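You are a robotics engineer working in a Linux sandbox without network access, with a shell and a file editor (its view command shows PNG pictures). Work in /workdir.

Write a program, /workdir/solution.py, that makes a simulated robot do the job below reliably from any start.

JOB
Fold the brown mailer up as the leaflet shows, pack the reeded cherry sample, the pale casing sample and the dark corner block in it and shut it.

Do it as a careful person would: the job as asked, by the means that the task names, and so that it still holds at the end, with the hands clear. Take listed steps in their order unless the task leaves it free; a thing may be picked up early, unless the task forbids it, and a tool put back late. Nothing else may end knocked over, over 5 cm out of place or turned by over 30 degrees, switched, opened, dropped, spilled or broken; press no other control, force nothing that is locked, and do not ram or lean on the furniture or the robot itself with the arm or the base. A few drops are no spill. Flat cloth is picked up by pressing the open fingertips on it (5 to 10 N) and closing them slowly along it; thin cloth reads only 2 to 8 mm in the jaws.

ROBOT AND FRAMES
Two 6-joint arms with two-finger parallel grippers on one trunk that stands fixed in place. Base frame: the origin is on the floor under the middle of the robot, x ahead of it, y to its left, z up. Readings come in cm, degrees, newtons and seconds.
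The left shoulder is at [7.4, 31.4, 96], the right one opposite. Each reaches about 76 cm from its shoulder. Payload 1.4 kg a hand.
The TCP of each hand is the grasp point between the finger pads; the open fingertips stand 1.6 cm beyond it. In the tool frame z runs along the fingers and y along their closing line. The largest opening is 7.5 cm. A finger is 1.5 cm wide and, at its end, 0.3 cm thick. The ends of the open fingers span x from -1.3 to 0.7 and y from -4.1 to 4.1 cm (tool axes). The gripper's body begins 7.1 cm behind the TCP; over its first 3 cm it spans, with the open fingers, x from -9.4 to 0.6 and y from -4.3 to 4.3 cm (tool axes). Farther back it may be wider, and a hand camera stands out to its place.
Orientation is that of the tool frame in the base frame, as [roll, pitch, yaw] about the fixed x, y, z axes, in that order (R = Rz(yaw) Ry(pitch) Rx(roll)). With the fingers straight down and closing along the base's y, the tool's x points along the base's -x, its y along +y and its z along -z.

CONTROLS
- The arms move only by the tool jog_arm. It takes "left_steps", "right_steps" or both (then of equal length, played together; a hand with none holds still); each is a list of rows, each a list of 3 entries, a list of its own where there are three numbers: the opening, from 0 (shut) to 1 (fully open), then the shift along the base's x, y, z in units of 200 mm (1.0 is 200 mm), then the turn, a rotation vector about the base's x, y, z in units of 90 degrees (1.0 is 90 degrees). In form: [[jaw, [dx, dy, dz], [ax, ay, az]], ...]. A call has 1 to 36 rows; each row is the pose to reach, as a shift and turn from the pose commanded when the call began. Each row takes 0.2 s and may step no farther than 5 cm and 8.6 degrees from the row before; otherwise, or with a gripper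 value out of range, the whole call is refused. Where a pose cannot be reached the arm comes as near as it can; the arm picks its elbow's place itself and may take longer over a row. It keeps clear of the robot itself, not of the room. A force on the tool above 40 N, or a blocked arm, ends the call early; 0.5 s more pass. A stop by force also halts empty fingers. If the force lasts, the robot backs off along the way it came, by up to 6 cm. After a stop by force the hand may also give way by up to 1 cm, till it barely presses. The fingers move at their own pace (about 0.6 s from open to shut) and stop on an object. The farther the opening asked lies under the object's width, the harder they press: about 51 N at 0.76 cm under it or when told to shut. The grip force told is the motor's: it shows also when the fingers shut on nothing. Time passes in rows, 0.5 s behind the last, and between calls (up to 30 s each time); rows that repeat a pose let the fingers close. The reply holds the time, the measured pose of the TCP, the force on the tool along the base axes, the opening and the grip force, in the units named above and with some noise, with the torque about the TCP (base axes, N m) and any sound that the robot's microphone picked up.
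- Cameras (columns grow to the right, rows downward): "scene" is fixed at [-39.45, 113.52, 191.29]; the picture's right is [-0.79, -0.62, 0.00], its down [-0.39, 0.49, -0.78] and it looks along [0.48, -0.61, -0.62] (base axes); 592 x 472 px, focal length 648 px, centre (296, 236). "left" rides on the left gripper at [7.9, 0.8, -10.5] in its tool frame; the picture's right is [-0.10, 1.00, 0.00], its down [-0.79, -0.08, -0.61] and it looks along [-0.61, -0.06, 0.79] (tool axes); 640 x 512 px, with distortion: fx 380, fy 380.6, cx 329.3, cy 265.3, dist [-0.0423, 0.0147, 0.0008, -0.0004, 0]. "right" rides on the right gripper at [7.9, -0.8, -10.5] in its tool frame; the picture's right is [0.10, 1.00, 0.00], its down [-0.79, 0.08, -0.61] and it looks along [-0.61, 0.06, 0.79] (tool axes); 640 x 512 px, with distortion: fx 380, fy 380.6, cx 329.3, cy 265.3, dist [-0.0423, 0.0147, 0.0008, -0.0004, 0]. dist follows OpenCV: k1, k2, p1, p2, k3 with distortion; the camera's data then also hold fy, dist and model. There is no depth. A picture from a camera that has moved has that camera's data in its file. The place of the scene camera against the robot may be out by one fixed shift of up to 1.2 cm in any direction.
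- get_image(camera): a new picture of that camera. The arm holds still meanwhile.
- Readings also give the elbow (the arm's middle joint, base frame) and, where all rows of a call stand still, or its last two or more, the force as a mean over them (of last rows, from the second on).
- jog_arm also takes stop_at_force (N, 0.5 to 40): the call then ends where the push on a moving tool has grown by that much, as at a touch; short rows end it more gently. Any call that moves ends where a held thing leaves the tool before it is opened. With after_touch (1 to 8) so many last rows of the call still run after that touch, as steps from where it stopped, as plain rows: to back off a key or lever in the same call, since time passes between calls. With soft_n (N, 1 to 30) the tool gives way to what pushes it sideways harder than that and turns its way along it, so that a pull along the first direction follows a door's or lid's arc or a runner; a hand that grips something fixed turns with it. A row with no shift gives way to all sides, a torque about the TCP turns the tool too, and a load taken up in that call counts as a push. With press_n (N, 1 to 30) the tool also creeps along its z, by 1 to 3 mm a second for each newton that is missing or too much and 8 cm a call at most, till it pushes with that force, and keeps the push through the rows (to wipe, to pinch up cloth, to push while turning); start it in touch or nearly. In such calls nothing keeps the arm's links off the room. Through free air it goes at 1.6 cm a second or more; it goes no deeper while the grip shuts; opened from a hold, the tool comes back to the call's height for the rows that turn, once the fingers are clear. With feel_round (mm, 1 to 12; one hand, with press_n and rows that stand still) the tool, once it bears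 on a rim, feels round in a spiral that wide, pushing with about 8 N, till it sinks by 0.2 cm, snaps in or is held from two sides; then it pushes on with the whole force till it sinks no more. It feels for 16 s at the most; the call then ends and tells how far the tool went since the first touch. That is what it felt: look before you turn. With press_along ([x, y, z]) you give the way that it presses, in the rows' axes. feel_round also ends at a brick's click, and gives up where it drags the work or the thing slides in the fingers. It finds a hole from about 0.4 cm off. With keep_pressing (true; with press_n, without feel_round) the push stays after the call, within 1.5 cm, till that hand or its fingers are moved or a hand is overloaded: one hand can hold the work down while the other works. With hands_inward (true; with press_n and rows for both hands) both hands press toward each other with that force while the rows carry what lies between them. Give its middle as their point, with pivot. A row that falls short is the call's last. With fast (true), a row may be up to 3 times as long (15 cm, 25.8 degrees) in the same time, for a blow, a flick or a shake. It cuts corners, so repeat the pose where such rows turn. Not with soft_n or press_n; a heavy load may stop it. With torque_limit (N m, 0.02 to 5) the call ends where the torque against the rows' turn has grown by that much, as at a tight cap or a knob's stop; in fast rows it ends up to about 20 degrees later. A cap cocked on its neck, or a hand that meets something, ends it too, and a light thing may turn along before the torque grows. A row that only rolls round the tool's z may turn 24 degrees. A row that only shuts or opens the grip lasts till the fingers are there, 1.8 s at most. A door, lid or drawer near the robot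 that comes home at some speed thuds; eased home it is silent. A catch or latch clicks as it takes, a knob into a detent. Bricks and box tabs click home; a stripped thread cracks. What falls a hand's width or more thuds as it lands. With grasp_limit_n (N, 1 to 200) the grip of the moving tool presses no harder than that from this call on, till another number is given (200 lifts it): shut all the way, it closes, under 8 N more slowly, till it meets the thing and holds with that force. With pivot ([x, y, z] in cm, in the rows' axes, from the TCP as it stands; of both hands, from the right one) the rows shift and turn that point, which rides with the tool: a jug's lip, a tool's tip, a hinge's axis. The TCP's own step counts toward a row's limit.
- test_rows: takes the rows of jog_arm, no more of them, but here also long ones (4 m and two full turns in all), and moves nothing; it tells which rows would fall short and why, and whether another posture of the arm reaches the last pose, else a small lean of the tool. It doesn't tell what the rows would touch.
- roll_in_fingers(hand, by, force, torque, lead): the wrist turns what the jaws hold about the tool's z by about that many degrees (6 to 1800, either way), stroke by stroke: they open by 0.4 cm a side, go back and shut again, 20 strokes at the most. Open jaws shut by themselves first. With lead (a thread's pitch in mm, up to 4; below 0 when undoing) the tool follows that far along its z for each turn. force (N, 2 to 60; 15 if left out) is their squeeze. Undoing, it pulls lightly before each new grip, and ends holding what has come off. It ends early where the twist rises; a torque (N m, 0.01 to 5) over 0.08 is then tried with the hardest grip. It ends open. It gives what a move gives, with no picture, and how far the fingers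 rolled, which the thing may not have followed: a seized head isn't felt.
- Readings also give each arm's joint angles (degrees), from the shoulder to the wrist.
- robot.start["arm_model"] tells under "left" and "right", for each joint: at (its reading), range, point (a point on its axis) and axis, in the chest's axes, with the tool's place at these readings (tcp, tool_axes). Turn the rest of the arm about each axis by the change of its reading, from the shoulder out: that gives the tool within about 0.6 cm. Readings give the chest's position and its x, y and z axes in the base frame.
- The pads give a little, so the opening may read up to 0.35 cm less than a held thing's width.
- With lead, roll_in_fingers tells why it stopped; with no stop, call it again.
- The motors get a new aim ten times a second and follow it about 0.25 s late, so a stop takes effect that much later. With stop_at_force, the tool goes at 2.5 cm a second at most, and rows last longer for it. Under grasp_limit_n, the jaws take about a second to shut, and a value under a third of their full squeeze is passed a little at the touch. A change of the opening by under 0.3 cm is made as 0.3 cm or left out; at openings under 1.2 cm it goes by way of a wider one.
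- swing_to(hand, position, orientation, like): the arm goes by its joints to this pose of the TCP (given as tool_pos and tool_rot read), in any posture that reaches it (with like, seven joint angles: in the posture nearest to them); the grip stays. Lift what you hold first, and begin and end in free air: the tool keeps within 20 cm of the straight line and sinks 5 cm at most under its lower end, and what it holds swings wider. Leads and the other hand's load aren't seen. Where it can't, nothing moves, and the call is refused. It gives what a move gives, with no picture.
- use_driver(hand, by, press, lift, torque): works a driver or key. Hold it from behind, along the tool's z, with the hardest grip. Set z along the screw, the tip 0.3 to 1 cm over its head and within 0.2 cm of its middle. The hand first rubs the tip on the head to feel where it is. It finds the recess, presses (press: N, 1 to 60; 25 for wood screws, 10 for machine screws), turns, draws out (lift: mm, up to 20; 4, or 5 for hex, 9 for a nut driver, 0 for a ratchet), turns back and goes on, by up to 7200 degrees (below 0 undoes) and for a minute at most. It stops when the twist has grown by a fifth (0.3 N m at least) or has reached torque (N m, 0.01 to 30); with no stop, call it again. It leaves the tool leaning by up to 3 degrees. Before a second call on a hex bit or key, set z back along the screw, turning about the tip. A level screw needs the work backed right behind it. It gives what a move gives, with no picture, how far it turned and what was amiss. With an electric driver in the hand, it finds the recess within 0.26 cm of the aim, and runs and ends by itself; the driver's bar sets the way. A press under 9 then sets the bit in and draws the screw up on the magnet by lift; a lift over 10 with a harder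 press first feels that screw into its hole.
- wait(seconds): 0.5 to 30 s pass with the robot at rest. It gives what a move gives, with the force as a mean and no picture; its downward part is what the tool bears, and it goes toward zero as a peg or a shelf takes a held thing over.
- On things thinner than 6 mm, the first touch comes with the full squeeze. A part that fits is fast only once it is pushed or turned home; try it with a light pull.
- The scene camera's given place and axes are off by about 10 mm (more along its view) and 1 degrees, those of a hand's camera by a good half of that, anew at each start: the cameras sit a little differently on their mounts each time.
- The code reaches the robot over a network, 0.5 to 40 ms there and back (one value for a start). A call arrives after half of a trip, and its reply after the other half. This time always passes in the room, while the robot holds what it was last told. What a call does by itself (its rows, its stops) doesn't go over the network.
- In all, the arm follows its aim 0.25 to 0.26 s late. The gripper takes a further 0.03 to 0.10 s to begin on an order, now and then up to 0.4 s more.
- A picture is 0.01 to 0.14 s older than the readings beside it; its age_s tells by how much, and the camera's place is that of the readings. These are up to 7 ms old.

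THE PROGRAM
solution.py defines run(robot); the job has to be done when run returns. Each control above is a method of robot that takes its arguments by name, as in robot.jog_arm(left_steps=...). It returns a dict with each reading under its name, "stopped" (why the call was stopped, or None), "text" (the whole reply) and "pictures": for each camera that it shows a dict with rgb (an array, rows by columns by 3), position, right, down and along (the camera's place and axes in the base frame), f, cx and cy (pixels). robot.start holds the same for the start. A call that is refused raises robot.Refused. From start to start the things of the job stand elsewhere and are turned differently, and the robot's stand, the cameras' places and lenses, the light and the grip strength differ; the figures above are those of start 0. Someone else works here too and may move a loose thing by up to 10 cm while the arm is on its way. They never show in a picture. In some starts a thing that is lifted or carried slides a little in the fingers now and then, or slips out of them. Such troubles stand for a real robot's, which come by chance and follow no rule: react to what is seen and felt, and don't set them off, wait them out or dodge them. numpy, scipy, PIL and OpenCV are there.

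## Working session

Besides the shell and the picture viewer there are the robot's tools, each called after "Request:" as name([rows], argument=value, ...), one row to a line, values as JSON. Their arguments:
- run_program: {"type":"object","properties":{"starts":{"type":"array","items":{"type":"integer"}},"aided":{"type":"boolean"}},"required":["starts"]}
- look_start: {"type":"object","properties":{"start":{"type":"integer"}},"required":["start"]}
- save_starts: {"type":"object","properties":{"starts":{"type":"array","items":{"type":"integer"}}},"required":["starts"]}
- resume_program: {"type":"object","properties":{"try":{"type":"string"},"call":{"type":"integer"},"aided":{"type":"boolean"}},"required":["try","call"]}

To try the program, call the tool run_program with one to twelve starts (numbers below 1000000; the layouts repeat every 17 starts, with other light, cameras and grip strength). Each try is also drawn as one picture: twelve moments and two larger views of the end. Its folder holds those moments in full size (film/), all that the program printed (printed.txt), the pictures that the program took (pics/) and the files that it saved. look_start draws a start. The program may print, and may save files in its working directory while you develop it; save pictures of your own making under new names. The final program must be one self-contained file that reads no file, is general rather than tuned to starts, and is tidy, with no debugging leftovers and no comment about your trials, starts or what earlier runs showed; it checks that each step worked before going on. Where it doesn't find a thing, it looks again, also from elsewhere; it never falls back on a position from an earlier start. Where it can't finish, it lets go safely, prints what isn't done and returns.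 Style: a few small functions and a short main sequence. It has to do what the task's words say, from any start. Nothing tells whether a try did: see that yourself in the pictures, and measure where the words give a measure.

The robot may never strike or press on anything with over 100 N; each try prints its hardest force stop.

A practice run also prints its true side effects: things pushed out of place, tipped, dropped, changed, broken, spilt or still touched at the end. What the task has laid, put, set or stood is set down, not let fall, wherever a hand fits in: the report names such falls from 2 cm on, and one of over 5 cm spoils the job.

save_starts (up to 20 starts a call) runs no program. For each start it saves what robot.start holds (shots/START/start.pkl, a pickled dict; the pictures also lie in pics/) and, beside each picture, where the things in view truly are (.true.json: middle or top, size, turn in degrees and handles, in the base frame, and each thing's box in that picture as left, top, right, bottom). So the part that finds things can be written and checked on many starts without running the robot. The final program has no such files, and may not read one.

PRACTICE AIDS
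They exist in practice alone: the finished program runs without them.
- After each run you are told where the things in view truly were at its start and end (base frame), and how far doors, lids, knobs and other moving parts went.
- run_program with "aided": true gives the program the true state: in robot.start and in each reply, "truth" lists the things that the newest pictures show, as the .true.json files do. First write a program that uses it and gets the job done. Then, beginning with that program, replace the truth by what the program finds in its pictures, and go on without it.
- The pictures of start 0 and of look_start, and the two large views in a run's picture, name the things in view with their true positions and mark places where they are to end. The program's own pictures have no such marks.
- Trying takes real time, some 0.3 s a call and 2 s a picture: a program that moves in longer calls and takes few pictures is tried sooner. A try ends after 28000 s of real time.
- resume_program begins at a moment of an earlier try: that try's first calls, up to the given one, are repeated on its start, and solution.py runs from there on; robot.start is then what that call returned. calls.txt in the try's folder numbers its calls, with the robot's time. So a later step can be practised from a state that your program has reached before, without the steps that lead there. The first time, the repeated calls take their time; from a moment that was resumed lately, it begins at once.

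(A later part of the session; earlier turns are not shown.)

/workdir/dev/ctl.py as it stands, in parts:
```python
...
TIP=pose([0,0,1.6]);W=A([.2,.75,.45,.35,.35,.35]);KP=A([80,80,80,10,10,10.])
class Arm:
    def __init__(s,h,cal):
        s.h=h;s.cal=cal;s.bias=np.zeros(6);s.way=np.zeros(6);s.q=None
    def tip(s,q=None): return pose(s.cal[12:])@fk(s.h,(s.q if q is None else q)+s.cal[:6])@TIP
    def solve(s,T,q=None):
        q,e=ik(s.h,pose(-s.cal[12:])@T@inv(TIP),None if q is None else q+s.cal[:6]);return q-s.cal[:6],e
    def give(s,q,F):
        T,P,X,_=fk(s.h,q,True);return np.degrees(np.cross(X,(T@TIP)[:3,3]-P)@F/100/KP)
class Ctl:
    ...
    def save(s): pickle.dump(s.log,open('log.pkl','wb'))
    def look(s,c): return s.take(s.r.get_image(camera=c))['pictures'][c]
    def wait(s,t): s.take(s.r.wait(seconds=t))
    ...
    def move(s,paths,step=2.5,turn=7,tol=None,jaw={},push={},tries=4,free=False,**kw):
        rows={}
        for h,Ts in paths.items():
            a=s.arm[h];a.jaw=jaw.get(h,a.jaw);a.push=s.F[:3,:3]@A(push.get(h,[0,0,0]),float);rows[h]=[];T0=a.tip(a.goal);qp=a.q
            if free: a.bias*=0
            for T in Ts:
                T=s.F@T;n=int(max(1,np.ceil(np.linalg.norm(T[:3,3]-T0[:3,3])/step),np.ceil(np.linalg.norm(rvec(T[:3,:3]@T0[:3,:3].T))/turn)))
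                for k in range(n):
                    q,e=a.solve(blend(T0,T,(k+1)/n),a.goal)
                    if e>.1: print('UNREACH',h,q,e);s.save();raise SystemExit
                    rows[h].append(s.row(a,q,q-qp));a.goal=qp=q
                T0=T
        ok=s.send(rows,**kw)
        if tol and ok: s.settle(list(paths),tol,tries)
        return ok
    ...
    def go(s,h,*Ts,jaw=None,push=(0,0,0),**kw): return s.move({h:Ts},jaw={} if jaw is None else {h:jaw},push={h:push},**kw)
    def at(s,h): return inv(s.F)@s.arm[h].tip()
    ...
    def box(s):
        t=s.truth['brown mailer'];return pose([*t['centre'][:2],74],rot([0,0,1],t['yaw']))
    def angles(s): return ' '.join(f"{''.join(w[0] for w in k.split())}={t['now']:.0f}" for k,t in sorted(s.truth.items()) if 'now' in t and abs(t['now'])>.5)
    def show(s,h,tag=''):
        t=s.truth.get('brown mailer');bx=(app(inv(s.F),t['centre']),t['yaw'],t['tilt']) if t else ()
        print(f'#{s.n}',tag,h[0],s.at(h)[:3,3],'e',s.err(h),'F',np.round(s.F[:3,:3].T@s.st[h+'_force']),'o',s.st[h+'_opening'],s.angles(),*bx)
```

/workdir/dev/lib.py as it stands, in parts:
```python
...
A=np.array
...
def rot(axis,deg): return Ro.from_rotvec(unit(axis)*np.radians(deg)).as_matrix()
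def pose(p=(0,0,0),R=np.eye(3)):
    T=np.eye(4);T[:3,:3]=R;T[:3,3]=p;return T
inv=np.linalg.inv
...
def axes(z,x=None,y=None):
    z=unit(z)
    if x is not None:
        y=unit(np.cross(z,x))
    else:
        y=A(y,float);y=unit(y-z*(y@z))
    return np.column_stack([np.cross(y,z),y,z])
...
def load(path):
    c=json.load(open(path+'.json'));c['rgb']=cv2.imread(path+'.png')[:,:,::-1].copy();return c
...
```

```bash
cd /workdir; cat runs/011_start16/solution.py; cat > tmp/cmp.py <<'E'
import sys; sys.path.insert(0,'dev')
from ctl import *
cal=pickle.load(open('dev/cal.pkl','rb'))
F=pose([41.6,-4.5,74],rot([0,0,1],-86))
for run,lo,hi in(('011',7,23),('012',6,16)):
    L=pickle.load(open(f'runs/{run}_start16/log.pkl','rb'));a=Arm('right',cal[16,'right'])
    for l in L:
        if lo<=l['n']<=hi:
            T=inv(F)@a.tip(l['q']['right']);o=l['st']['right_opening'];y=T[:3,1]*np.sign(T[0,1])
            print(run,l['n'],T[:3,3]+y*o/2,T[:3,2],o,np.round(F[:3,:3].T@l['st']['right_force'],1))
E
python tmp/cmp.py; python dev/mont.py 12 3 1 7 20 f2
```

```text
import sys; sys.path.insert(0,'/workdir/dev')
from ctl import *
def run(robot):
    b=Ctl(robot,16);b.F=b.box()
    RL=axes([.5,.2,-1],x=[-1,-.3,0])
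    b.move({'left':[pose([2,0,6],RL)],'right':[pose([23,0,8],axes([-.1,0,-1],x=[0,-1,0]))]},jaw={'left':0,'right':0})
    b.go('left',pose([2,0,.8],RL),tol=.1);b.go('left',pose([2,0,.3],RL),push=[0,0,-12]);b.show('left');b.look('right')
    for tilt,jaw,f in ((.12,.6,2),(.12,.6,3.5),(.12,.6,5),(.3,.6,3.5)):
        R=axes([-tilt,0,-1],x=[0,-1,0])
        b.F=b.box();off=pose([0,-np.sign(R[0,1])*jaw*3.75,0]);x0=23
        P=lambda x,z:pose([x,0,z],R)@off
        pt=lambda:(b.at('right')@inv(off))[:3,3]
        b.go('right',P(x0+.4,3),P(x0+.4,.6),jaw=jaw,free=True,tol=.1)
        b.go('right',P(x0+.4,.05),step=.3,push=[0,0,-1]);p1=pt()
        b.go('right',P(x0,.05),step=.15,push=[-f,0,-1]);p2=pt()
        b.go('right',P(x0-.4,3),step=.3,push=[-f,0,0]);print(tilt,f,p1,p2,pt());b.show('right')
        b.look('right')
        if b.truth['right outer wall']['now']>4: break
    b.go('right',P(x0+1,3));b.show('right','off')
    b.save()
011 7 [23.08 -0.01  7.87] [-0.1 -0.  -1. ] 0.0 [-1.3 -3.   0.5]
011 8 [23.08 -0.01  7.87] [-0.1 -0.  -1. ] 0.0 [-1.3 -3.   0.5]
011 9 [23.4   0.    0.57] [-0.12  0.   -0.99] 4.45 [ 0.2 -0.   2.8]
011 10 [23.35 -0.28 -0.24] [-0.12 -0.01 -0.99] 4.45 [ 0.4 -2.3  2.8]
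011 11 [22.64 -0.26 -0.05] [-0.14 -0.01 -0.99] 4.49 [ 2.1 -1.2 -1. ]
011 12 [21.93 -0.13  2.9 ] [-0.14 -0.01 -0.99] 4.45 [ 0.2 -0.2 -1.5]
011 13 [21.93 -0.13  2.9 ] [-0.14 -0.01 -0.99] 4.45 [ 0.2 -0.2 -1.5]
011 14 [23.33  0.3   0.71] [-0.12  0.01 -0.99] 4.45 [-0.5  0.1  3. ]
011 15 [23.41 -0.09  0.61] [-0.12 -0.   -0.99] 4.45 [-0.1  4.1 -2.5]
011 16 [23.46 -0.16  0.45] [-0.12 -0.   -0.99] 4.45 [-0.3 -3.6  1.4]
011 17 [23.37 -0.24  0.64] [-0.12 -0.01 -0.99] 4.45 [-0.6  0.5 -1.3]
011 18 [23.41  0.07  0.47] [-0.12  0.   -0.99] 4.45 [ 0.6 -1.8  0.9]
011 19 [23.29 -0.01 -0.16] [-0.12  0.   -0.99] 4.45 [-0.3 -0.5  1.1]
011 20 [22.54 -0.03 -0.01] [-0.14  0.   -0.99] 4.49 [ 3.6  0.9 -1.6]
011 21 [22.21 -0.04  2.87] [-0.13 -0.   -0.99] 4.49 [ 2.2 -0.6 -1.8]
011 22 [22.21 -0.04  2.87] [-0.13 -0.   -0.99] 4.49 [ 2.2 -0.6 -1.8]
011 23 [23.96  0.1   3.15] [-0.12  0.   -0.99] 4.45 [-0.5  3.7 -1.2]
012 6 [23.07 -0.03  7.87] [-0.1 -0.  -1. ] 0.0 [-0.3 -3.7  0.7]
012 7 [23.42 -0.09  0.52] [-0.12 -0.   -0.99] 4.45 [0.7 0.1 1.3]
012 8 [23.4  -0.19  0.54] [-0.12 -0.01 -0.99] 4.45 [-0.2 -3.9 -0.1]
012 9 [23.35 -0.05  0.5 ] [-0.12  0.   -0.99] 4.45 [ 0.2  3.7 -0.2]
012 10 [23.44 -0.06  0.7 ] [-0.12 -0.01 -0.99] 4.45 [-0.2 -0.8 -0.5]
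012 11 [23.31  0.17  0.7 ] [-0.12  0.   -0.99] 4.45 [-0.1  3.1  0. ]
012 12 [23.52 -0.02 -0.14] [-0.12  0.   -0.99] 4.45 [ 0.6 -1.2  1.1]
012 13 [22.56  0.02  0.1 ] [-0.15  0.   -0.99] 4.49 [ 3.7 -1.9 -1.3]
012 14 [21.12 -0.1   2.9 ] [-0.16 -0.01 -0.99] 4.45 [-0.9  0.5 -2.4]
012 15 [20.51 -0.16  5.75] [-0.59 -0.   -0.81] 4.45 [-1.4 -3.7 -0.2]
012 16 [19.1  -0.01  5.45] [-0.7  -0.   -0.71] 4.45 [-1.  -3.5  0.1]
3
```

View /workdir/tmp/m.png

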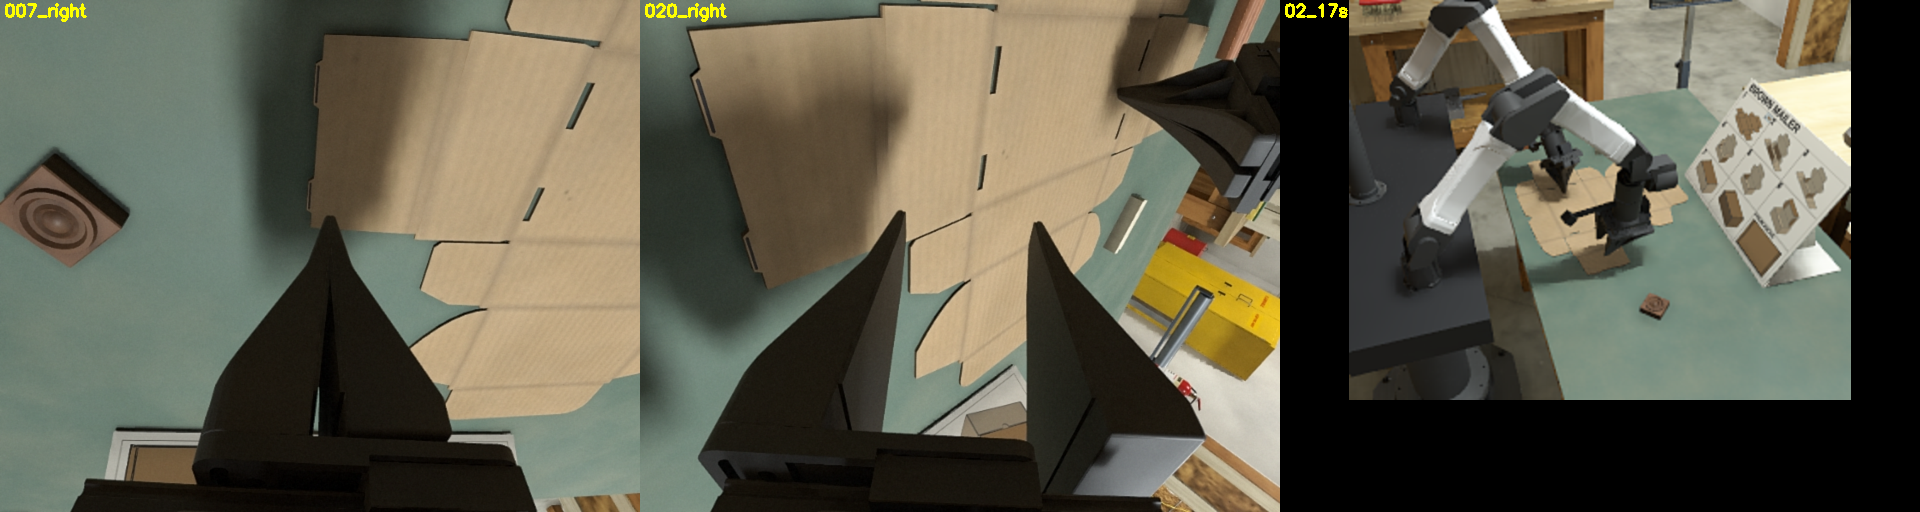

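```bash
cd /workdir; cat > solution.py <<'E'
import sys; sys.path.insert(0,'/workdir/dev')
from ctl import *
def run(robot):
    b=Ctl(robot,16);b.F=b.box()
    RL=axes([.7,.2,-1],x=[-1,-.3,0])
    b.move({'left':[pose([-5,0,6],RL)],'right':[pose([23,0,8],axes([-.1,0,-1],x=[0,-1,0]))]},jaw={'left':0,'right':0})
    b.go('left',pose([-5,0,.8],RL),tol=.2);b.go('left',pose([-5,0,.3],RL),push=[0,0,-12]);b.show('left')
    jaw=.6;x0=23
    Rt=lambda el:axes([-np.cos(np.radians(el)),0,-np.sin(np.radians(el))],x=[0,-1,0])
    sg=-np.sign(Rt(80)[0,1]);off=pose([0,sg*jaw*3.75,0])
    P=lambda x,z,el=83:pose([x,0,z],Rt(el))@off
    pt=lambda:(b.at('right')@inv(off))[:3,3]
    def lift(f,fz):
        b.go('right',P(x0+1,3),P(x0+.7,1),jaw=jaw,free=True)
        b.go('right',P(x0+.7,-.4),step=.3,push=[0,0,-fz]);p1=pt()
        b.go('right',P(x0,p1[2]-.25),step=.2,push=[-f,0,-fz]);p2=pt()
        b.go('right',P(x0-.4,3),step=.3,push=[-f,0,0]);print(f,fz,p1,p2,pt(),b.angles())
        return b.truth['right outer wall']['now']>4
    for f,fz in((2.5,0),(2.5,2),(3.5,0),(3.5,2),(5,0),(5,2),(7,2)): lift(f,fz)
    for i in range(4):
        if lift(4,1): break
    b.go('right',P(x0-1.6,5.5,55),step=.5,turn=4,push=[-2,0,0]);b.show('right')
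    def G(a,r=10.7,el=None):
        c,s=np.cos(np.radians(a)),np.sin(np.radians(a));return pose([9.83+r*c,0,.15+r*s],Rt(a if el is None else el))
    b.go('right',G(30,el=45)@off,step=.5);b.show('right');b.look('right')
    b.go('right',G(35,el=40),jaw=0,step=.5);b.go('right',G(35),tol=.2);b.show('right','pinch')
    last=35
    for top in (45,60,90,110):
        b.go('right',*[G(a) for a in np.linspace(last,top,6)],jaw=0,step=1.5,tol=.2);b.show('right',f'at {top}')
        b.go('right',G(top),jaw=1);a=top
        while a>32:
            a=max(32,a-15);b.go('right',G(a),step=1.5)
            if b.truth['right outer wall']['now']>a-8: break
        b.show('right','  back');b.wait(10);b.show('right','  waited')
        last=max(32,b.truth['right outer wall']['now']);b.go('right',G(last));b.go('right',G(last),jaw=0)
    b.save()
E
```

```text
(no output)
```

Request:
run_program(starts=[16], aided=true)

```text
start 16: the program ran to its end; ended at 147 s after 76 calls; force stops 0; side effects: sample box is still touched; picture: runs/013_start16/film.png
truly, at the start (base frame, cm): brown mailer middle [41.6, -4.5, 74.1], turned -86.0 degrees; reeded cherry sample middle [33.2, 26.8, 74.9], turned 104.0 degrees; brown mailer inside top [42.0, -4.5, 74.3], turned -86.0 degrees; pale casing sample middle [57.8, 17.8, 74.9], turned -105.0 degrees; dark corner block middle [48.6, -40.5, 74.9], turned -137.0 degrees; brown mailer right front ear middle [33.8, -17.1, 74.1], turned to -0.0 degrees (shut 90.0, open 0.0); brown mailer right outer wall middle [42.5, -17.5, 74.1], turned to -0.0 degrees (shut 90.0, open 0.0); brown mailer right wall top middle [42.8, -20.9, 74.1], turned to 0.0 degrees (shut 90.0, open 0.0); brown mailer right inner wall middle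 [43.1, -24.4, 74.1], turned to 0.0 degrees (shut 90.0, open 0.0); brown mailer front wall middle [32.8, -5.2, 74.1], turned to 0.0 degrees (shut 90.0, open 0.0); brown mailer right back ear middle [51.1, -15.8, 74.1], turned to 0.0 degrees (shut 90.0, open 0.0); brown mailer left front ear middle [32.0, 6.8, 74.1], turned to -0.0 degrees (shut 90.0, open 0.0); brown mailer left inner wall middle [40.1, 15.4, 74.1], turned to 0.0 degrees (shut 90.0, open 0.0); brown mailer left wall top middle [40.3, 11.9, 74.1], turned to 0.0 degrees (shut 90.0, open 0.0); brown mailer left outer wall middle [40.6, 8.5, 74.1], turned to -0.0 degrees (shut 90.0, open 0.0); brown mailer back wall middle [50.4, -3.8, 74.1], turned to -0.0 degrees (shut 90.0, open 0.0)
truly, at the end (base frame, cm): brown mailer middle [41.6, -4.5, 74.1], turned -86.0 degrees; reeded cherry sample middle [33.2, 26.8, 74.9], turned 104.0 degrees; brown mailer inside top [42.0, -4.4, 74.3], turned -86.0 degrees; pale casing sample middle [57.8, 17.8, 74.9], turned -105.0 degrees; dark corner block middle [48.6, -40.5, 74.9], turned -137.0 degrees; brown mailer right inner wall middle [43.1, -24.3, 74.2], turned to 0.0 degrees (shut 90.0, open 0.0); brown mailer left outer wall middle [40.6, 8.5, 74.2], turned to 0.0 degrees (shut 90.0, open 0.0); brown mailer right wall top middle [42.8, -20.9, 74.2], turned to -0.0 degrees (shut 90.0, open 0.0); brown mailer right outer wall middle [42.6, -17.4, 74.2], turned to 0.0 degrees (shut 90.0, open 0.0); brown mailer left front ear middle [32.0, 6.8, 74.2], turned to 0.0 degrees (shut 90.0, open 0.0); brown mailer left wall top middle [40.3, 12.0, 74.2], turned to -0.0 degrees (shut 90.0, open 0.0); brown mailer front wall middle [32.8, -5.1, 74.2], turned to 0.0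 degrees (shut 90.0, open 0.0); brown mailer left back ear middle [49.3, 8.2, 74.2], turned to 0.0 degrees (shut 90.0, open 0.0); brown mailer back wall middle [50.4, -3.8, 74.1], turned to 0.0 degrees (shut 90.0, open 0.0); brown mailer right back ear middle [51.1, -15.8, 74.2], turned to -0.0 degrees (shut 90.0, open 0.0); brown mailer left inner wall middle [40.1, 15.4, 74.2], turned to -0.0 degrees (shut 90.0, open 0.0)
truly, parts that move: brown mailer right front ear turns from 90 (shut) to 0 (open) degrees: -0 at the start, -0 to -0 on the way, -0 at the end; brown mailer right outer wall turns from 90 (shut) to 0 (open) degrees: -0 at the start, -0 to 8.4 on the way, 0 at the end; brown mailer right wall top turns from 90 (shut) to 0 (open) degrees: 0 at the start, -0.1 to 10.5 on the way, -0 at the end; brown mailer right inner wall turns from 90 (shut) to 0 (open) degrees: 0 at the start, 0 to 10.2 on the way, 0 at the end; brown mailer front wall turns from 90 (shut) to 0 (open) degrees: 0 at the start, 0 to 0 on the way, 0 at the end; brown mailer right back ear turns from 90 (shut) to 0 (open) degrees: 0 at the start, 0 to 0 on the way, -0 at the end; brown mailer left front ear turns from 90 (shut) to 0 (open) degrees: -0 at the start, -0 to -0 on the way, 0 at the end; brown mailer left inner wall turns from 90 (shut) to 0 (open) degrees: 0 at the start, 0 to 0 on the way, -0 at the end
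#3  l [-5.47 -0.57 -0.04] e [-0.47 -0.56 -0.34] F [-2. -3. 13.] o 0.0  [0.  0.  0.1] -86.0 0
2.5 0 [23.74 -0.05 -0.28] [23.27 -0.04 -0.3 ] [22.27 -0.02  2.86] riw=5 row=8 rwt=5
2.5 2 [23.74 -0.27 -0.34] [23.16 -0.25 -0.33] [22.24 -0.17  2.88] riw=5 row=8 rwt=6
3.5 0 [23.68  0.01 -0.28] [22.85  0.02 -0.29] [22.24  0.02  2.81] riw=5 row=8 rwt=6
3.5 2 [23.65 -0.57 -0.31] [22.68 -0.43 -0.28] [22.25 -0.39  2.85] riw=5 row=8 rwt=6
5 0 [23.7  -0.2  -0.29] [22.48 -0.12 -0.26] [22.14 -0.13  2.86] riw=7 row=7 rwt=7
5 2 [23.74 -0.27 -0.35] [22.57 -0.2  -0.33] [22.12 -0.17  2.93] riw=7 row=7 rwt=7
7 2 [23.66 -0.32 -0.33] [22.38 -0.26 -0.31] [21.85 -0.2   3.13] riw=10 row=4 rwt=10
4 1 [23.55 -0.19 -0.3 ] [22.52 -0.09 -0.26] [22.15 -0.11  2.82] riw=6 row=7 rwt=6
#36  r [18.63 -0.26  7.03] e [-0.93 -0.26  0.24] F [-3. -5.  0.] o 4.45  [0.  0.  0.1] -86.0 0
#37  r [17.49  0.03  7.01] e [-0.02  0.02 -0.09] F [-2. -3.  1.] o 4.45  [0.  0.  0.1] -86.0 0
#40 pinch r [18.6  -0.09  6.15] e [ 0.01 -0.09 -0.14] F [-1. -1.  0.] o 0.0  [0.  0.  0.1] -86.0 0
#41 at 45 r [17.22  0.02  7.7 ] e [-0.17  0.02 -0.02] F [ 3.  6. -2.] o 0.0  [0.  0.  0.1] -86.0 0
#43   back r [18.84  0.03  5.85] e [-0.07  0.03  0.03] F [-2. -2. -0.] o 7.48  [0.  0.  0.1] -86.0 0
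#44   waited r [18.89  0.07  5.84] e [-0.01  0.07  0.02] F [-3. -4.  1.] o 7.48  [0.  0.  0.1] -86.0 0
#47 at 60 r [15.07 -0.09  9.35] e [-0.11 -0.09 -0.07] F [ 2.  5. -1.] o 0.0  [0.  0.  0.1] -86.0 0
#50   back r [18.75 -0.12  5.81] e [-0.15 -0.12 -0.01] F [-3. -6.  2.] o 7.51  [0.  0.  0.1] -86.0 0
#51   waited r [18.8  -0.08  5.81] e [-0.11 -0.08 -0.01] F [-3. -3.  1.] o 7.51  [0.  0.  0.1] -86.0 0
#57 at 90 r [ 9.74  0.05 10.84] e [-0.09  0.05 -0.01] F [-2.  4.  1.] o 0.0  [0.  0.  0.1] -86.0 0
#62   back r [19.02  0.1   5.91] e [0.12 0.1  0.09] F [ 0.  0. -0.] o 7.45  [0.  0.  0.1] -86.0 0
#63   waited r [19.05  0.1   5.88] e [0.14 0.1  0.06] F [-1. -2.  1.] o 7.45  [0.  0.  0.1] -86.0 0
#66 at 110 r [ 6.29 -0.01 10.27] e [ 0.12 -0.    0.06] F [ 5. -6. -0.] o 0.0  [0.  0.  0.1] -86.0 0
#73   back r [19.04 -0.04  5.75] e [ 0.14 -0.04 -0.07] F [-3. -5.  1.] o 7.45  [0.  0.  0.1] -86.0 0
#74   waited r [19.08  0.02  5.75] e [ 0.18  0.02 -0.07] F [-2. -3.  0.] o 7.45  [0.  0.  0.1] -86.0 0
```

```bash
cd /workdir
cat > solution.py <<'E'
import sys; sys.path.insert(0,'/workdir/dev')
from ctl import *
def run(robot):
    b=Ctl(robot,16);b.F=b.box()
    RL=axes([.7,.2,-1],x=[-1,-.3,0])
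    b.move({'left':[pose([-5,0,6],RL)],'right':[pose([23,0,8],axes([-.1,0,-1],x=[0,-1,0]))]},jaw={'left':0,'right':0})
    b.go('left',pose([-5,0,.8],RL),tol=.2);b.go('left',pose([-5,0,.3],RL),push=[0,0,-12]);b.show('left')
    jaw=.6;x0=23
    R0=axes([0,0,-1],x=[0,-1,0]);sg=-np.sign(R0[0,1])
    def end():
        a=np.radians(np.cumsum([b.truth['right '+k]['now'] for k in('outer wall','wall top','inner wall')]));L=A([6.29,.7,6.18])
        return A([9.83+L@np.cos(a),.15+L@np.sin(a)])
    for cx,roll,yaw in((0,0,0),(.54,35,0),(-.54,-30,0),(.54,35,12),(-.54,-30,-12)):
        off=pose([-cx,sg*jaw*3.75,0])
        P=lambda x,z,tilt=7,r=0,yw=0:pose([x,0,z],rot([0,1,0],tilt)@rot([0,0,1],yw)@rot([1,0,0],-r)@R0)@off
        def say(t): print('  ',t,(b.at('right')@inv(off))[:3,3],end(),b.angles())
        f=4;r0=-np.sign(roll)*6;print('variant',cx,roll,yaw)
        b.go('right',P(x0+2.5,4),P(x0+.8,1,r=r0,yw=yaw),jaw=jaw,free=True)
        b.go('right',P(x0+.8,-.4,r=r0,yw=yaw),step=.3,push=[0,0,-.5]);z=(b.at('right')@inv(off))[2,3]
        b.go('right',P(x0,z-.25,r=r0,yw=yaw),step=.2,push=[-f,0,-.5])
        b.go('right',P(x0-.3,2.5,r=r0,yw=yaw),step=.3,push=[-f,0,0]);say('lift')
        b.go('right',P(x0-.3,2.5,r=roll,yw=yaw),turn=3,push=[-f,0,0]);say('roll')
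        b.go('right',P(x0-.3,2.5,25,r=roll),turn=3,push=[-f,0,0]);say('tilt25')
        b.go('right',P(x0-.3,2.5,45,r=roll),turn=3,push=[-f,0,0]);say('tilt45');b.look('right')
        b.go('right',P(x0-2.5,2.5,45,r=roll),step=.4,push=[-f,0,0]);say('in');b.look('right')
        b.go('right',P(x0-2.5,2.5,45),turn=5);say('unroll')
        b.go('right',P(x0+2,3,45));say('out')
    b.save()
E
```

```text
(no output)
```

Request:
run_program(starts=[16], aided=true)

```text
start 16: the program ran to its end; ended at 30 s after 20 calls; force stops 0; side effects: sample box is still touched; sample box right inner is still touched; picture: runs/014_start16/film.png
truly, at the start (base frame, cm): brown mailer middle [41.6, -4.5, 74.1], turned -86.0 degrees; reeded cherry sample middle [33.2, 26.8, 74.9], turned 104.0 degrees; brown mailer inside top [42.0, -4.5, 74.3], turned -86.0 degrees; pale casing sample middle [57.8, 17.8, 74.9], turned -105.0 degrees; dark corner block middle [48.6, -40.5, 74.9], turned -137.0 degrees; brown mailer right front ear middle [33.8, -17.1, 74.1], turned to -0.0 degrees (shut 90.0, open 0.0); brown mailer right outer wall middle [42.5, -17.5, 74.1], turned to -0.0 degrees (shut 90.0, open 0.0); brown mailer right wall top middle [42.8, -20.9, 74.1], turned to 0.0 degrees (shut 90.0, open 0.0); brown mailer right inner wall middle [43.1, -24.4, 74.1], turned to 0.0 degrees (shut 90.0, open 0.0); brown mailer front wall middle [32.8, -5.2, 74.1], turned to 0.0 degrees (shut 90.0, open 0.0); brown mailer right back ear middle [51.1, -15.8, 74.1], turned to 0.0 degrees (shut 90.0, open 0.0); brown mailer left front ear middle [32.0, 6.8, 74.1], turned to -0.0 degrees (shut 90.0, open 0.0); brown mailer left inner wall middle [40.1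, 15.4, 74.1], turned to 0.0 degrees (shut 90.0, open 0.0); brown mailer left wall top middle [40.3, 11.9, 74.1], turned to 0.0 degrees (shut 90.0, open 0.0); brown mailer left outer wall middle [40.6, 8.5, 74.1], turned to -0.0 degrees (shut 90.0, open 0.0); brown mailer back wall middle [50.4, -3.8, 74.1], turned to -0.0 degrees (shut 90.0, open 0.0)
truly, at the end (base frame, cm): brown mailer middle [41.6, -4.5, 74.1], turned -86.0 degrees; reeded cherry sample middle [33.2, 26.8, 74.9], turned 104.0 degrees; brown mailer inside top [42.0, -4.5, 74.3], turned -86.0 degrees; pale casing sample middle [57.8, 17.8, 74.9], turned -105.0 degrees; dark corner block middle [48.6, -40.5, 74.9], turned -137.0 degrees; brown mailer right inner wall middle [43.0, -24.2, 75.9], turned to 4.6 degrees (shut 90.0, open 0.0); brown mailer right wall top middle [42.8, -20.9, 74.9], turned to 5.1 degrees (shut 90.0, open 0.0); brown mailer left outer wall middle [40.6, 8.5, 74.1], turned to 0.0 degrees (shut 90.0, open 0.0); brown mailer right outer wall middle [42.5, -17.4, 74.5], turned to 6.5 degrees (shut 90.0, open 0.0); brown mailer left front ear middle [32.0, 6.8, 74.2], turned to 0.0 degrees (shut 90.0, open 0.0); brown mailer left wall top middle [40.3, 11.9, 74.2], turned to -0.0 degrees (shut 90.0, open 0.0); brown mailer front wall middle [32.8, -5.2, 74.2], turned to 0.0 degrees (shut 90.0, open 0.0); brown mailer left back ear middle [49.3, 8.1, 74.1], turned to 0.0 degrees (shut 90.0, open 0.0); brown mailer back wall middle [50.3, -3.8, 74.1], turned to 0.0 degrees (shut 90.0, open 0.0); brown mailer right back ear middle [51.1, -15.8, 74.2], turned to -0.0 degrees (shut 90.0, open 0.0); brown mailer right front ear middle [33.8, -17.1, 74.2], turned to -0.0 degrees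 (shut 90.0, open 0.0)
truly, parts that move: brown mailer right front ear turns from 90 (shut) to 0 (open) degrees: -0 at the start, -0 to -0 on the way, -0 at the end; brown mailer right outer wall turns from 90 (shut) to 0 (open) degrees: -0 at the start, -0 to 6.6 on the way, 6.5 at the end; brown mailer right wall top turns from 90 (shut) to 0 (open) degrees: 0 at the start, 0 to 5.8 on the way, 5.1 at the end; brown mailer right inner wall turns from 90 (shut) to 0 (open) degrees: 0 at the start, 0 to 5.3 on the way, 4.6 at the end; brown mailer front wall turns from 90 (shut) to 0 (open) degrees: 0 at the start, 0 to 0 on the way, 0 at the end; brown mailer right back ear turns from 90 (shut) to 0 (open) degrees: 0 at the start, 0 to 0 on the way, -0 at the end; brown mailer left front ear turns from 90 (shut) to 0 (open) degrees: -0 at the start, -0 to -0 on the way, 0 at the end; brown mailer left inner wall turns from 90 (shut) to 0 (open) degrees: 0 at the start, 0 to 0 on the way, -0 at the end
#4  l [-5.24 -0.59  0.  ] e [-0.24 -0.58 -0.3 ] F [-2. -2. 12.] o 0.0  [0.  0.  0.1] -86.0 0
variant 0 0 0
   lift [22.35 -0.05  2.4 ] [22.72  2.66] riw=4 row=6 rwt=5
   roll [22.34 -0.04  2.43] [22.7   2.75] riw=5 row=7 rwt=5
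   tilt25 [22.29 -0.21  2.53] [22.65  2.9 ] riw=5 row=7 rwt=6
   tilt45 [21.04 -0.35  3.1 ] [23.    0.18] 
   in [18.87 -0.35  2.92] [23.    0.18] 
   unroll [20.32 -0.05  2.37] [23.    0.18] 
   out [24.88  0.03  2.9 ] [23.    0.18] 
variant 0.54 35 0
   lift [22.3 -0.1  2.4] [22.7   2.73] riw=5 row=6 rwt=5
UNREACH right [ 5.4  76.75 37.74 84.38 84.45 -0.05] 3.267141268550617
```

```bash
cd /workdir; sed -i "s/print('UNREACH',h,q,e);s.save();raise SystemExit/print('UNREACH',h,q,e);s.save();raise Unreach/; s/^class Arm:/class Unreach(Exception): pass\nclass Arm:/" dev/ctl.py
python - <<'E'
s=open('solution.py').read()
s=s.replace("((0,0,0),(.54,35,0),(-.54,-30,0),(.54,35,12),(-.54,-30,-12))","((-.54,-30,0),(-.54,-30,-12),(-.54,-30,12),(.54,20,0),(.54,20,12),(.54,20,-12))")
open('solution.py','w').write(s)
E
```

```text
(no output)
```

Request:
run_program(starts=[16], aided=true)

```text
start 16: the program crashed; ended at 76 s after 45 calls; force stops 0; side effects: sample box is still touched; sample box right inner is still touched; picture: runs/015_start16/film.png
truly, at the start (base frame, cm): brown mailer middle [41.6, -4.5, 74.1], turned -86.0 degrees; reeded cherry sample middle [33.2, 26.8, 74.9], turned 104.0 degrees; brown mailer inside top [42.0, -4.5, 74.3], turned -86.0 degrees; pale casing sample middle [57.8, 17.8, 74.9], turned -105.0 degrees; dark corner block middle [48.6, -40.5, 74.9], turned -137.0 degrees; brown mailer right front ear middle [33.8, -17.1, 74.1], turned to -0.0 degrees (shut 90.0, open 0.0); brown mailer right outer wall middle [42.5, -17.5, 74.1], turned to -0.0 degrees (shut 90.0, open 0.0); brown mailer right wall top middle [42.8, -20.9, 74.1], turned to 0.0 degrees (shut 90.0, open 0.0); brown mailer right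 inner wall middle [43.1, -24.4, 74.1], turned to 0.0 degrees (shut 90.0, open 0.0); brown mailer front wall middle [32.8, -5.2, 74.1], turned to 0.0 degrees (shut 90.0, open 0.0); brown mailer right back ear middle [51.1, -15.8, 74.1], turned to 0.0 degrees (shut 90.0, open 0.0); brown mailer left front ear middle [32.0, 6.8, 74.1], turned to -0.0 degrees (shut 90.0, open 0.0); brown mailer left inner wall middle [40.1, 15.4, 74.1], turned to 0.0 degrees (shut 90.0, open 0.0); brown mailer left wall top middle [40.3, 11.9, 74.1], turned to 0.0 degrees (shut 90.0, open 0.0); brown mailer left outer wall middle [40.6, 8.5, 74.1], turned to -0.0 degrees (shut 90.0, open 0.0); brown mailer back wall middle [50.4, -3.8, 74.1], turned to -0.0 degrees (shut 90.0, open 0.0)
truly, at the end (base frame, cm): brown mailer middle [41.6, -4.5, 74.1], turned -86.0 degrees; reeded cherry sample middle [33.2, 26.8, 74.9], turned 104.0 degrees; brown mailer inside top [42.0, -4.4, 74.3], turned -86.0 degrees; pale casing sample middle [57.8, 17.8, 74.9], turned -105.0 degrees; dark corner block middle [48.6, -40.5, 74.9], turned -137.0 degrees; brown mailer right inner wall middle [43.0, -24.1, 75.9], turned to 5.1 degrees (shut 90.0, open 0.0); brown mailer right wall top middle [42.8, -20.9, 75.0], turned to 5.6 degrees (shut 90.0, open 0.0); brown mailer left outer wall middle [40.6, 8.5, 74.1], turned to 0.0 degrees (shut 90.0, open 0.0); brown mailer right outer wall middle [42.5, -17.4, 74.5], turned to 6.6 degrees (shut 90.0, open 0.0); brown mailer left front ear middle [32.0, 6.8, 74.2], turned to 0.0 degrees (shut 90.0, open 0.0); brown mailer left wall top middle [40.3, 12.0, 74.2], turned to -0.0 degrees (shut 90.0, open 0.0); brown mailer front wall middle [32.8, -5.1, 74.2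], turned to 0.0 degrees (shut 90.0, open 0.0); brown mailer left back ear middle [49.3, 8.1, 74.2], turned to 0.0 degrees (shut 90.0, open 0.0); brown mailer back wall middle [50.4, -3.8, 74.1], turned to 0.0 degrees (shut 90.0, open 0.0); brown mailer right back ear middle [51.1, -15.8, 74.2], turned to -0.0 degrees (shut 90.0, open 0.0); brown mailer left inner wall middle [40.1, 15.4, 74.2], turned to -0.0 degrees (shut 90.0, open 0.0)
truly, parts that move: brown mailer right front ear turns from 90 (shut) to 0 (open) degrees: -0 at the start, -0 to -0 on the way, -0 at the end; brown mailer right outer wall turns from 90 (shut) to 0 (open) degrees: -0 at the start, -0 to 11.4 on the way, 6.6 at the end; brown mailer right wall top turns from 90 (shut) to 0 (open) degrees: 0 at the start, 0 to 11.5 on the way, 5.6 at the end; brown mailer right inner wall turns from 90 (shut) to 0 (open) degrees: 0 at the start, 0 to 11 on the way, 5.1 at the end; brown mailer front wall turns from 90 (shut) to 0 (open) degrees: 0 at the start, 0 to 0 on the way, 0 at the end; brown mailer right back ear turns from 90 (shut) to 0 (open) degrees: 0 at the start, 0 to 0 on the way, -0 at the end; brown mailer left front ear turns from 90 (shut) to 0 (open) degrees: -0 at the start, -0 to -0 on the way, 0 at the end; brown mailer left inner wall turns from 90 (shut) to 0 (open) degrees: 0 at the start, 0 to 0 on the way, -0 at the end
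#3  l [-5.48 -0.5   0.01] e [-0.48 -0.5  -0.29] F [-0. -1. 13.] o 0.0  [0.  0.  0.1] -86.0 0
variant -0.54 -30 0
   lift [22.33  0.    2.33] [22.74  2.54] riw=4 row=6 rwt=5
   roll [22.4   0.    2.57] [22.78  2.22] riw=5 row=4 rwt=6
   tilt25 [22.59 -0.08  2.48] [22.77  2.28] riw=5 row=4 rwt=6
   tilt45 [21.01 -0.91  2.73] [23.    0.21] 
   in [18.76 -0.89  2.85] [23.    0.21] 
   unroll [20.41 -0.07  2.53] [23.    0.21] 
   out [24.81 -0.06  3.01] [23.    0.21] 
variant -0.54 -30 -12
   lift [20.87 -0.15  2.43] [23.    0.31] 
   roll [20.58  0.    2.47] [23.    0.31] 
   tilt25 [20.71 -0.63  2.63] [23.    0.31] 
   tilt45 [20.96 -0.87  2.68] [23.    0.31] 
   in [18.78 -0.86  2.89] [23.    0.31] 
   unroll [20.35 -0.02  2.55] [23.    0.31] 
   out [24.91  0.03  2.91] [23.    0.31] 
variant -0.54 -30 12
   lift [22.34 -0.03  2.3 ] [22.69  2.8 ] riw=4 row=7 rwt=5
   roll [22.16  0.19  2.66] [22.53  3.35] riw=6 row=8 rwt=6
   tilt25 [22.04  0.08  2.59] [22.51  3.42] riw=6 row=8 rwt=6
   tilt45 [21.89 -0.05  2.66] [22.5   3.49] riw=6 row=9 rwt=6
   in [20.26 -0.03  2.71] [22.01  4.5 ] riw=11 row=8 rwt=12
   unroll [20.7  -0.17  2.29] [22.33  4.07] riw=6 row=11 rwt=6
   out [24.95 -0.04  2.94] [23.    0.25] 
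variant 0.54 20 0
   lift [22.29 -0.06  2.4 ] [22.68  2.79] riw=5 row=7 rwt=5
   roll [22.32 -0.15  2.6 ] [22.68  2.77] riw=5 row=6 rwt=6
   tilt25 [22.36 -0.09  2.7 ] [22.66  2.86] riw=5 row=7 rwt=6
UNREACH right [ -5.13  71.29  50.21  84.38  59.04 -23.34] 0.39286407116428307
Traceback (most recent call last):
  File "solution.py", line 24, in run
    b.go('right',P(x0-.3,2.5,45,r=roll),turn=3,push=[-f,0,0]);say('tilt45');b.look('right')
    ~~~~^^^^^^^^^^^^^^^^^^^^^^^^^^^^^^^^^^^^^^^^^^^^^^^^^^^^^
  File "/workdir/dev/ctl.py", line 81, in go
    def go(s,h,*Ts,jaw=None,push=(0,0,0),**kw): return s.move({h:Ts},jaw={} if jaw is None else {h:jaw},push={h:push},**kw)
                                                       ~~~~~~^^^^^^^^^^^^^^^^^^^^^^^^^^^^^^^^^^^^^^^^^^^^^^^^^^^^^^^^^^^^^^
  File "/workdir/dev/ctl.py", line 62, in move
    if e>.1: print('UNREACH',h,q,e);s.save();raise Unreach
                                             ^^^^^^^^^^^^^
ctl.Unreach
```

```bash
cd /workdir
cat > solution.py <<'E'
import sys; sys.path.insert(0,'/workdir/dev')
from ctl import *
def run(robot):
    b=Ctl(robot,16);b.F=b.box()
    RL=axes([.7,.2,-1],x=[-1,-.3,0])
    b.move({'left':[pose([-5,0,6],RL)],'right':[pose([23,0,8],axes([-.1,0,-1],x=[0,-1,0]))]},jaw={'left':0,'right':0})
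    b.go('left',pose([-5,0,.8],RL),tol=.2);b.go('left',pose([-5,0,.3],RL),push=[0,0,-12]);b.show('left')
    jaw=.6;x0=23
    R0=axes([0,0,-1],x=[0,-1,0]);sg=-np.sign(R0[0,1])
    def end():
        a=np.radians(np.cumsum([b.truth['right '+k]['now'] for k in('outer wall','wall top','inner wall')]));L=A([6.29,.7,6.18])
        return A([9.83+L@np.cos(a),.15+L@np.sin(a)])
    cx,roll,yaw=-.54,-33,14
    off=pose([-cx,sg*jaw*3.75,0])
    P=lambda x,z,tilt=7,r=0,yw=0:pose([x,0,z],rot([0,1,0],tilt)@rot([0,0,1],yw)@rot([1,0,0],-r)@R0)@off
    def say(t): print('  ',b.n,t,(b.at('right')@inv(off))[:3,3],end(),b.angles())
    for i in range(4):
        f=4;r0=6
        b.go('right',P(x0+2.5,4),P(x0+.8,1,r=r0,yw=yaw),jaw=jaw,free=True)
        b.go('right',P(x0+.8,-.4,r=r0,yw=yaw),step=.3,push=[0,0,-.5]);z=(b.at('right')@inv(off))[2,3]
        b.go('right',P(x0,z-.25,r=r0,yw=yaw),step=.2,push=[-f,0,-.5])
        b.go('right',P(x0-.3,2.5,r=r0,yw=yaw),step=.3,push=[-f,0,0]);say('lift')
        b.go('right',P(x0-.3,2.5,r=roll,yw=yaw),P(x0-.3,2.5,25,r=roll,yw=-8),P(x0-1,4,55,r=roll,yw=-8),turn=4,push=[-f,0,0]);say('tilt')
        b.go('right',P(x0-4,3,55),step=.5);say('in')
        if end()[1]>2: break
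    Rt=lambda el:axes([-np.cos(np.radians(el)),0,-np.sin(np.radians(el))],x=[0,-1,0])
    def G(a,r=10.7,el=None):
        c,s=np.cos(np.radians(a)),np.sin(np.radians(a));return pose([9.83+r*c,0,.15+r*s],Rt(a if el is None else el))
    b.go('right',G(30,el=38),jaw=0,step=.5);b.go('right',G(35),tol=.2);b.show('right','pinch');b.look('right')
    last=35
    for top in (35,45,60,90,110):
        b.go('right',*[G(a) for a in np.linspace(last,top,6)],jaw=0,step=1.5,tol=.2);b.show('right',f'at {top}')
        b.go('right',G(top),jaw=1);a=top;b.show('right','  open')
        while a>32:
            a=max(32,a-15);b.go('right',G(a),step=1.5)
            if b.truth['right outer wall']['now']>a-8: break
        b.show('right','  back');b.wait(10);print(b.angles())
        last=max(32,b.truth['right outer wall']['now']);b.go('right',G(last));b.go('right',G(last),jaw=0)
    b.save()
E
```

```text
(no output)
```

Request:
run_program(starts=[16], aided=true)

```text
start 16: the program ran to its end; ended at 135 s after 70 calls; force stops 1, the hardest at 40 N; side effects: sample box is still touched; picture: runs/016_start16/film.png
truly, at the start (base frame, cm): brown mailer middle [41.6, -4.5, 74.1], turned -86.0 degrees; reeded cherry sample middle [33.2, 26.8, 74.9], turned 104.0 degrees; brown mailer inside top [42.0, -4.5, 74.3], turned -86.0 degrees; pale casing sample middle [57.8, 17.8, 74.9], turned -105.0 degrees; dark corner block middle [48.6, -40.5, 74.9], turned -137.0 degrees; brown mailer right front ear middle [33.8, -17.1, 74.1], turned to -0.0 degrees (shut 90.0, open 0.0); brown mailer right outer wall middle [42.5, -17.5, 74.1], turned to -0.0 degrees (shut 90.0, open 0.0); brown mailer right wall top middle [42.8, -20.9, 74.1], turned to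 0.0 degrees (shut 90.0, open 0.0); brown mailer right inner wall middle [43.1, -24.4, 74.1], turned to 0.0 degrees (shut 90.0, open 0.0); brown mailer front wall middle [32.8, -5.2, 74.1], turned to 0.0 degrees (shut 90.0, open 0.0); brown mailer right back ear middle [51.1, -15.8, 74.1], turned to 0.0 degrees (shut 90.0, open 0.0); brown mailer left front ear middle [32.0, 6.8, 74.1], turned to -0.0 degrees (shut 90.0, open 0.0); brown mailer left inner wall middle [40.1, 15.4, 74.1], turned to 0.0 degrees (shut 90.0, open 0.0); brown mailer left wall top middle [40.3, 11.9, 74.1], turned to 0.0 degrees (shut 90.0, open 0.0); brown mailer left outer wall middle [40.6, 8.5, 74.1], turned to -0.0 degrees (shut 90.0, open 0.0); brown mailer back wall middle [50.4, -3.8, 74.1], turned to -0.0 degrees (shut 90.0, open 0.0)
truly, at the end (base frame, cm): brown mailer middle [43.7, 8.2, 74.1], turned -98.0 degrees; reeded cherry sample middle [33.2, 26.8, 74.9], turned 104.0 degrees; brown mailer inside top [44.1, 8.1, 74.3], turned -98.0 degrees; pale casing sample middle [60.1, 22.0, 74.9], turned -88.0 degrees; dark corner block middle [48.6, -40.5, 74.9], turned -137.0 degrees; brown mailer right outer wall middle [42.0, -3.9, 76.3], turned to 42.4 degrees (shut 90.0, open 0.0); brown mailer right wall top middle [41.7, -6.5, 78.6], turned to 1.3 degrees (shut 90.0, open 0.0); brown mailer right front ear middle [33.5, -2.6, 74.2], turned to 0.0 degrees (shut 90.0, open 0.0); brown mailer front wall middle [35.0, 9.3, 74.2], turned to 0.0 degrees (shut 90.0, open 0.0); brown mailer right inner wall middle [41.4, -8.9, 81.1], turned to 1.3 degrees (shut 90.0, open 0.0); brown mailer right back ear middle [50.6, -4.9, 74.2], turned to 0.2 degrees (shut 90.0, open 0.0);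 brown mailer back wall middle [52.4, 7.0, 74.1], turned to -0.0 degrees (shut 90.0, open 0.0); brown mailer right lid wing middle [59.5, -5.1, 74.2], turned to 0.0 degrees (shut 90.0, open 0.0); brown mailer left outer wall middle [45.4, 21.0, 74.1], turned to -0.0 degrees (shut 90.0, open 0.0); brown mailer left front ear middle [36.7, 21.2, 74.2], turned to 1.0 degrees (shut 90.0, open 0.0); brown mailer lid middle [61.0, 5.8, 74.1], turned to 0.0 degrees (shut 90.0, open 0.0)
truly, parts that move: brown mailer right front ear turns from 90 (shut) to 0 (open) degrees: -0 at the start, -0 to -0 on the way, 0 at the end; brown mailer right outer wall turns from 90 (shut) to 0 (open) degrees: -0 at the start, -0 to 81.6 on the way, 42.4 at the end; brown mailer right wall top turns from 90 (shut) to 0 (open) degrees: 0 at the start, -2 to 8.9 on the way, 1.3 at the end; brown mailer right inner wall turns from 90 (shut) to 0 (open) degrees: 0 at the start, -2.8 to 8 on the way, 1.3 at the end; brown mailer front wall turns from 90 (shut) to 0 (open) degrees: 0 at the start, 0 to 0.1 on the way, 0 at the end; brown mailer right back ear turns from 90 (shut) to 0 (open) degrees: 0 at the start, 0 to 0.2 on the way, 0.2 at the end; brown mailer left front ear turns from 90 (shut) to 0 (open) degrees: -0 at the start, -0 to 1.7 on the way, 1 at the end; brown mailer left inner wall turns from 90 (shut) to 0 (open) degrees: 0 at the start, 0 to 0 on the way, -0 at the end
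03 -0.05] F [-2.  2. -3.] o 0.2 lbe=2 lfe=2 low=2 riw=1 row=31 rwt=2 [0.11 0.19 0.4 ] -84.0 2
#19 at 35 r [18.54 -0.08  6.19] e [-0.05 -0.08 -0.09] F [-4. -3. -5.] o 0.2 lbe=2 lfe=2 low=2 riw=1 row=31 rwt=2 [0.11 0.19 0.4 ] -84.0 2
#20   open r [18.9  -0.12  6.45] e [ 0.3  -0.12  0.17] F [-0. -0. -2.] o 7.51 lbe=1 lfe=1 low=1 riw=2 row=17 rwt=2 [0.11 0.19 0.1 ] -84.0 0
#21   back r [19.24  0.03  6.6 ] e [0.34 0.03 0.78] F [-3. -4.  2.] o 7.51 lbe=1 lfe=1 low=1 riw=2 row=17 rwt=2 [0.11 0.19 0.1 ] -84.0 0
lbe=1 lfe=1 low=1 riw=2 row=17 rwt=2
#29 at 45 r [17.56  0.09  7.9 ] e [0.17 0.09 0.18] F [4. 0. 3.] o 0.2 lbe=1 lfe=1 low=1 riw=-1 row=45 rwt=1 [0.11 0.19 0.1 ] -84.0 0
#30   open r [16.82 -0.13  7.92] e [-0.58 -0.13  0.2 ] F [ 2.  3. -1.] o 7.51 lbe=1 lfe=1 low=1 riw=2 row=29 rwt=3 [0.11 0.19 0.1 ] -84.0 0
#31   back r [18.28  0.04  6.25] e [-0.62  0.04  0.43] F [-3. -6.  1.] o 7.51 lbe=1 lfe=1 low=1 riw=1 row=21 rwt=1 [0.11 0.19 0.1 ] -84.0 0
lbe=1 lfe=1 low=1 riw=1 row=21 rwt=1
#39 at 60 r [15.15  0.18  9.35] e [-0.03  0.18 -0.07] F [-1. -2. -6.] o 0.2 lbe=1 lfe=1 low=1 riw=-1 row=60 [0.12 0.29 0.2 ] -84.0 1
STOP 40 stopped in row 1 (left hand): the force on the tool passed its limit at 40 N (the readings are from after the stop); the commanded pose is now the measured one
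#40   open r [15.06  0.15  9.37] e [0. 0. 0.] F [ 1.  3. -1.] o 7.48 lbe=1 lfe=1 low=1 riw=2 row=41 rwt=2 [-0.17  0.41  0.2 ] -84.0 1
#42   back r [19.07 -0.06  5.83] e [ 0.17 -0.06  0.01] F [-3. -6.  2.] o 7.48 lbe=1 lfe=1 low=1 riw=1 row=30 rwt=1 [-0.17  0.41  0.2 ] -84.0 0
lbe=1 lfe=1 low=1 riw=1 row=30 rwt=1
#50 at 90 r [ 9.98  0.2  11.05] e [0.15 0.2  0.2 ] F [1. 1. 5.] o 0.2 bw=1 lbe=1 lfe=1 riw=4 row=82 rwt=5 [-0.55  0.74  0.3 ] -85.0 1
#51   open r [ 9.46 -0.59 10.04] e [-0.37 -0.59 -0.81] F [ 1. -2.  1.] o 7.51 lbe=1 lfe=1 riw=2 row=53 rwt=2 [-4.03  1.08  0.1 ] -90.0 0
#54   back r [16.75 -0.22  7.74] e [-0.65 -0.22  0.02] F [-1. -1. -0.] o 7.51 lbe=1 lfe=1 riw=1 row=42 rwt=1 [-4.33  1.1   0.1 ] -90.0 0
lbe=1 lfe=1 riw=1 row=42 rwt=1
#62 at 110 r [ 5.95  0.03 10.43] e [-0.22  0.04  0.22] F [-1.  0. -1.] o 0.0 lbe=1 lfe=1 riw=1 row=42 rwt=1 [-12.52   2.98   0.1 ] -98.0 0
#63   open r [ 6.24  0.06 10.18] e [ 0.07  0.06 -0.02] F [-3.  1. -0.] o 7.51 lbe=1 lfe=1 riw=1 row=42 rwt=1 [-12.52   2.98   0.1 ] -98.0 0
#67   back r [16.71 -0.17  8.05] e [ 0.   -0.17 -0.3 ] F [-1. -3.  0.] o 7.51 lbe=1 lfe=1 riw=1 row=42 rwt=1 [-12.52   2.98   0.1 ] -98.0 0
lbe=1 lfe=1 riw=1 row=42 rwt=1
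```

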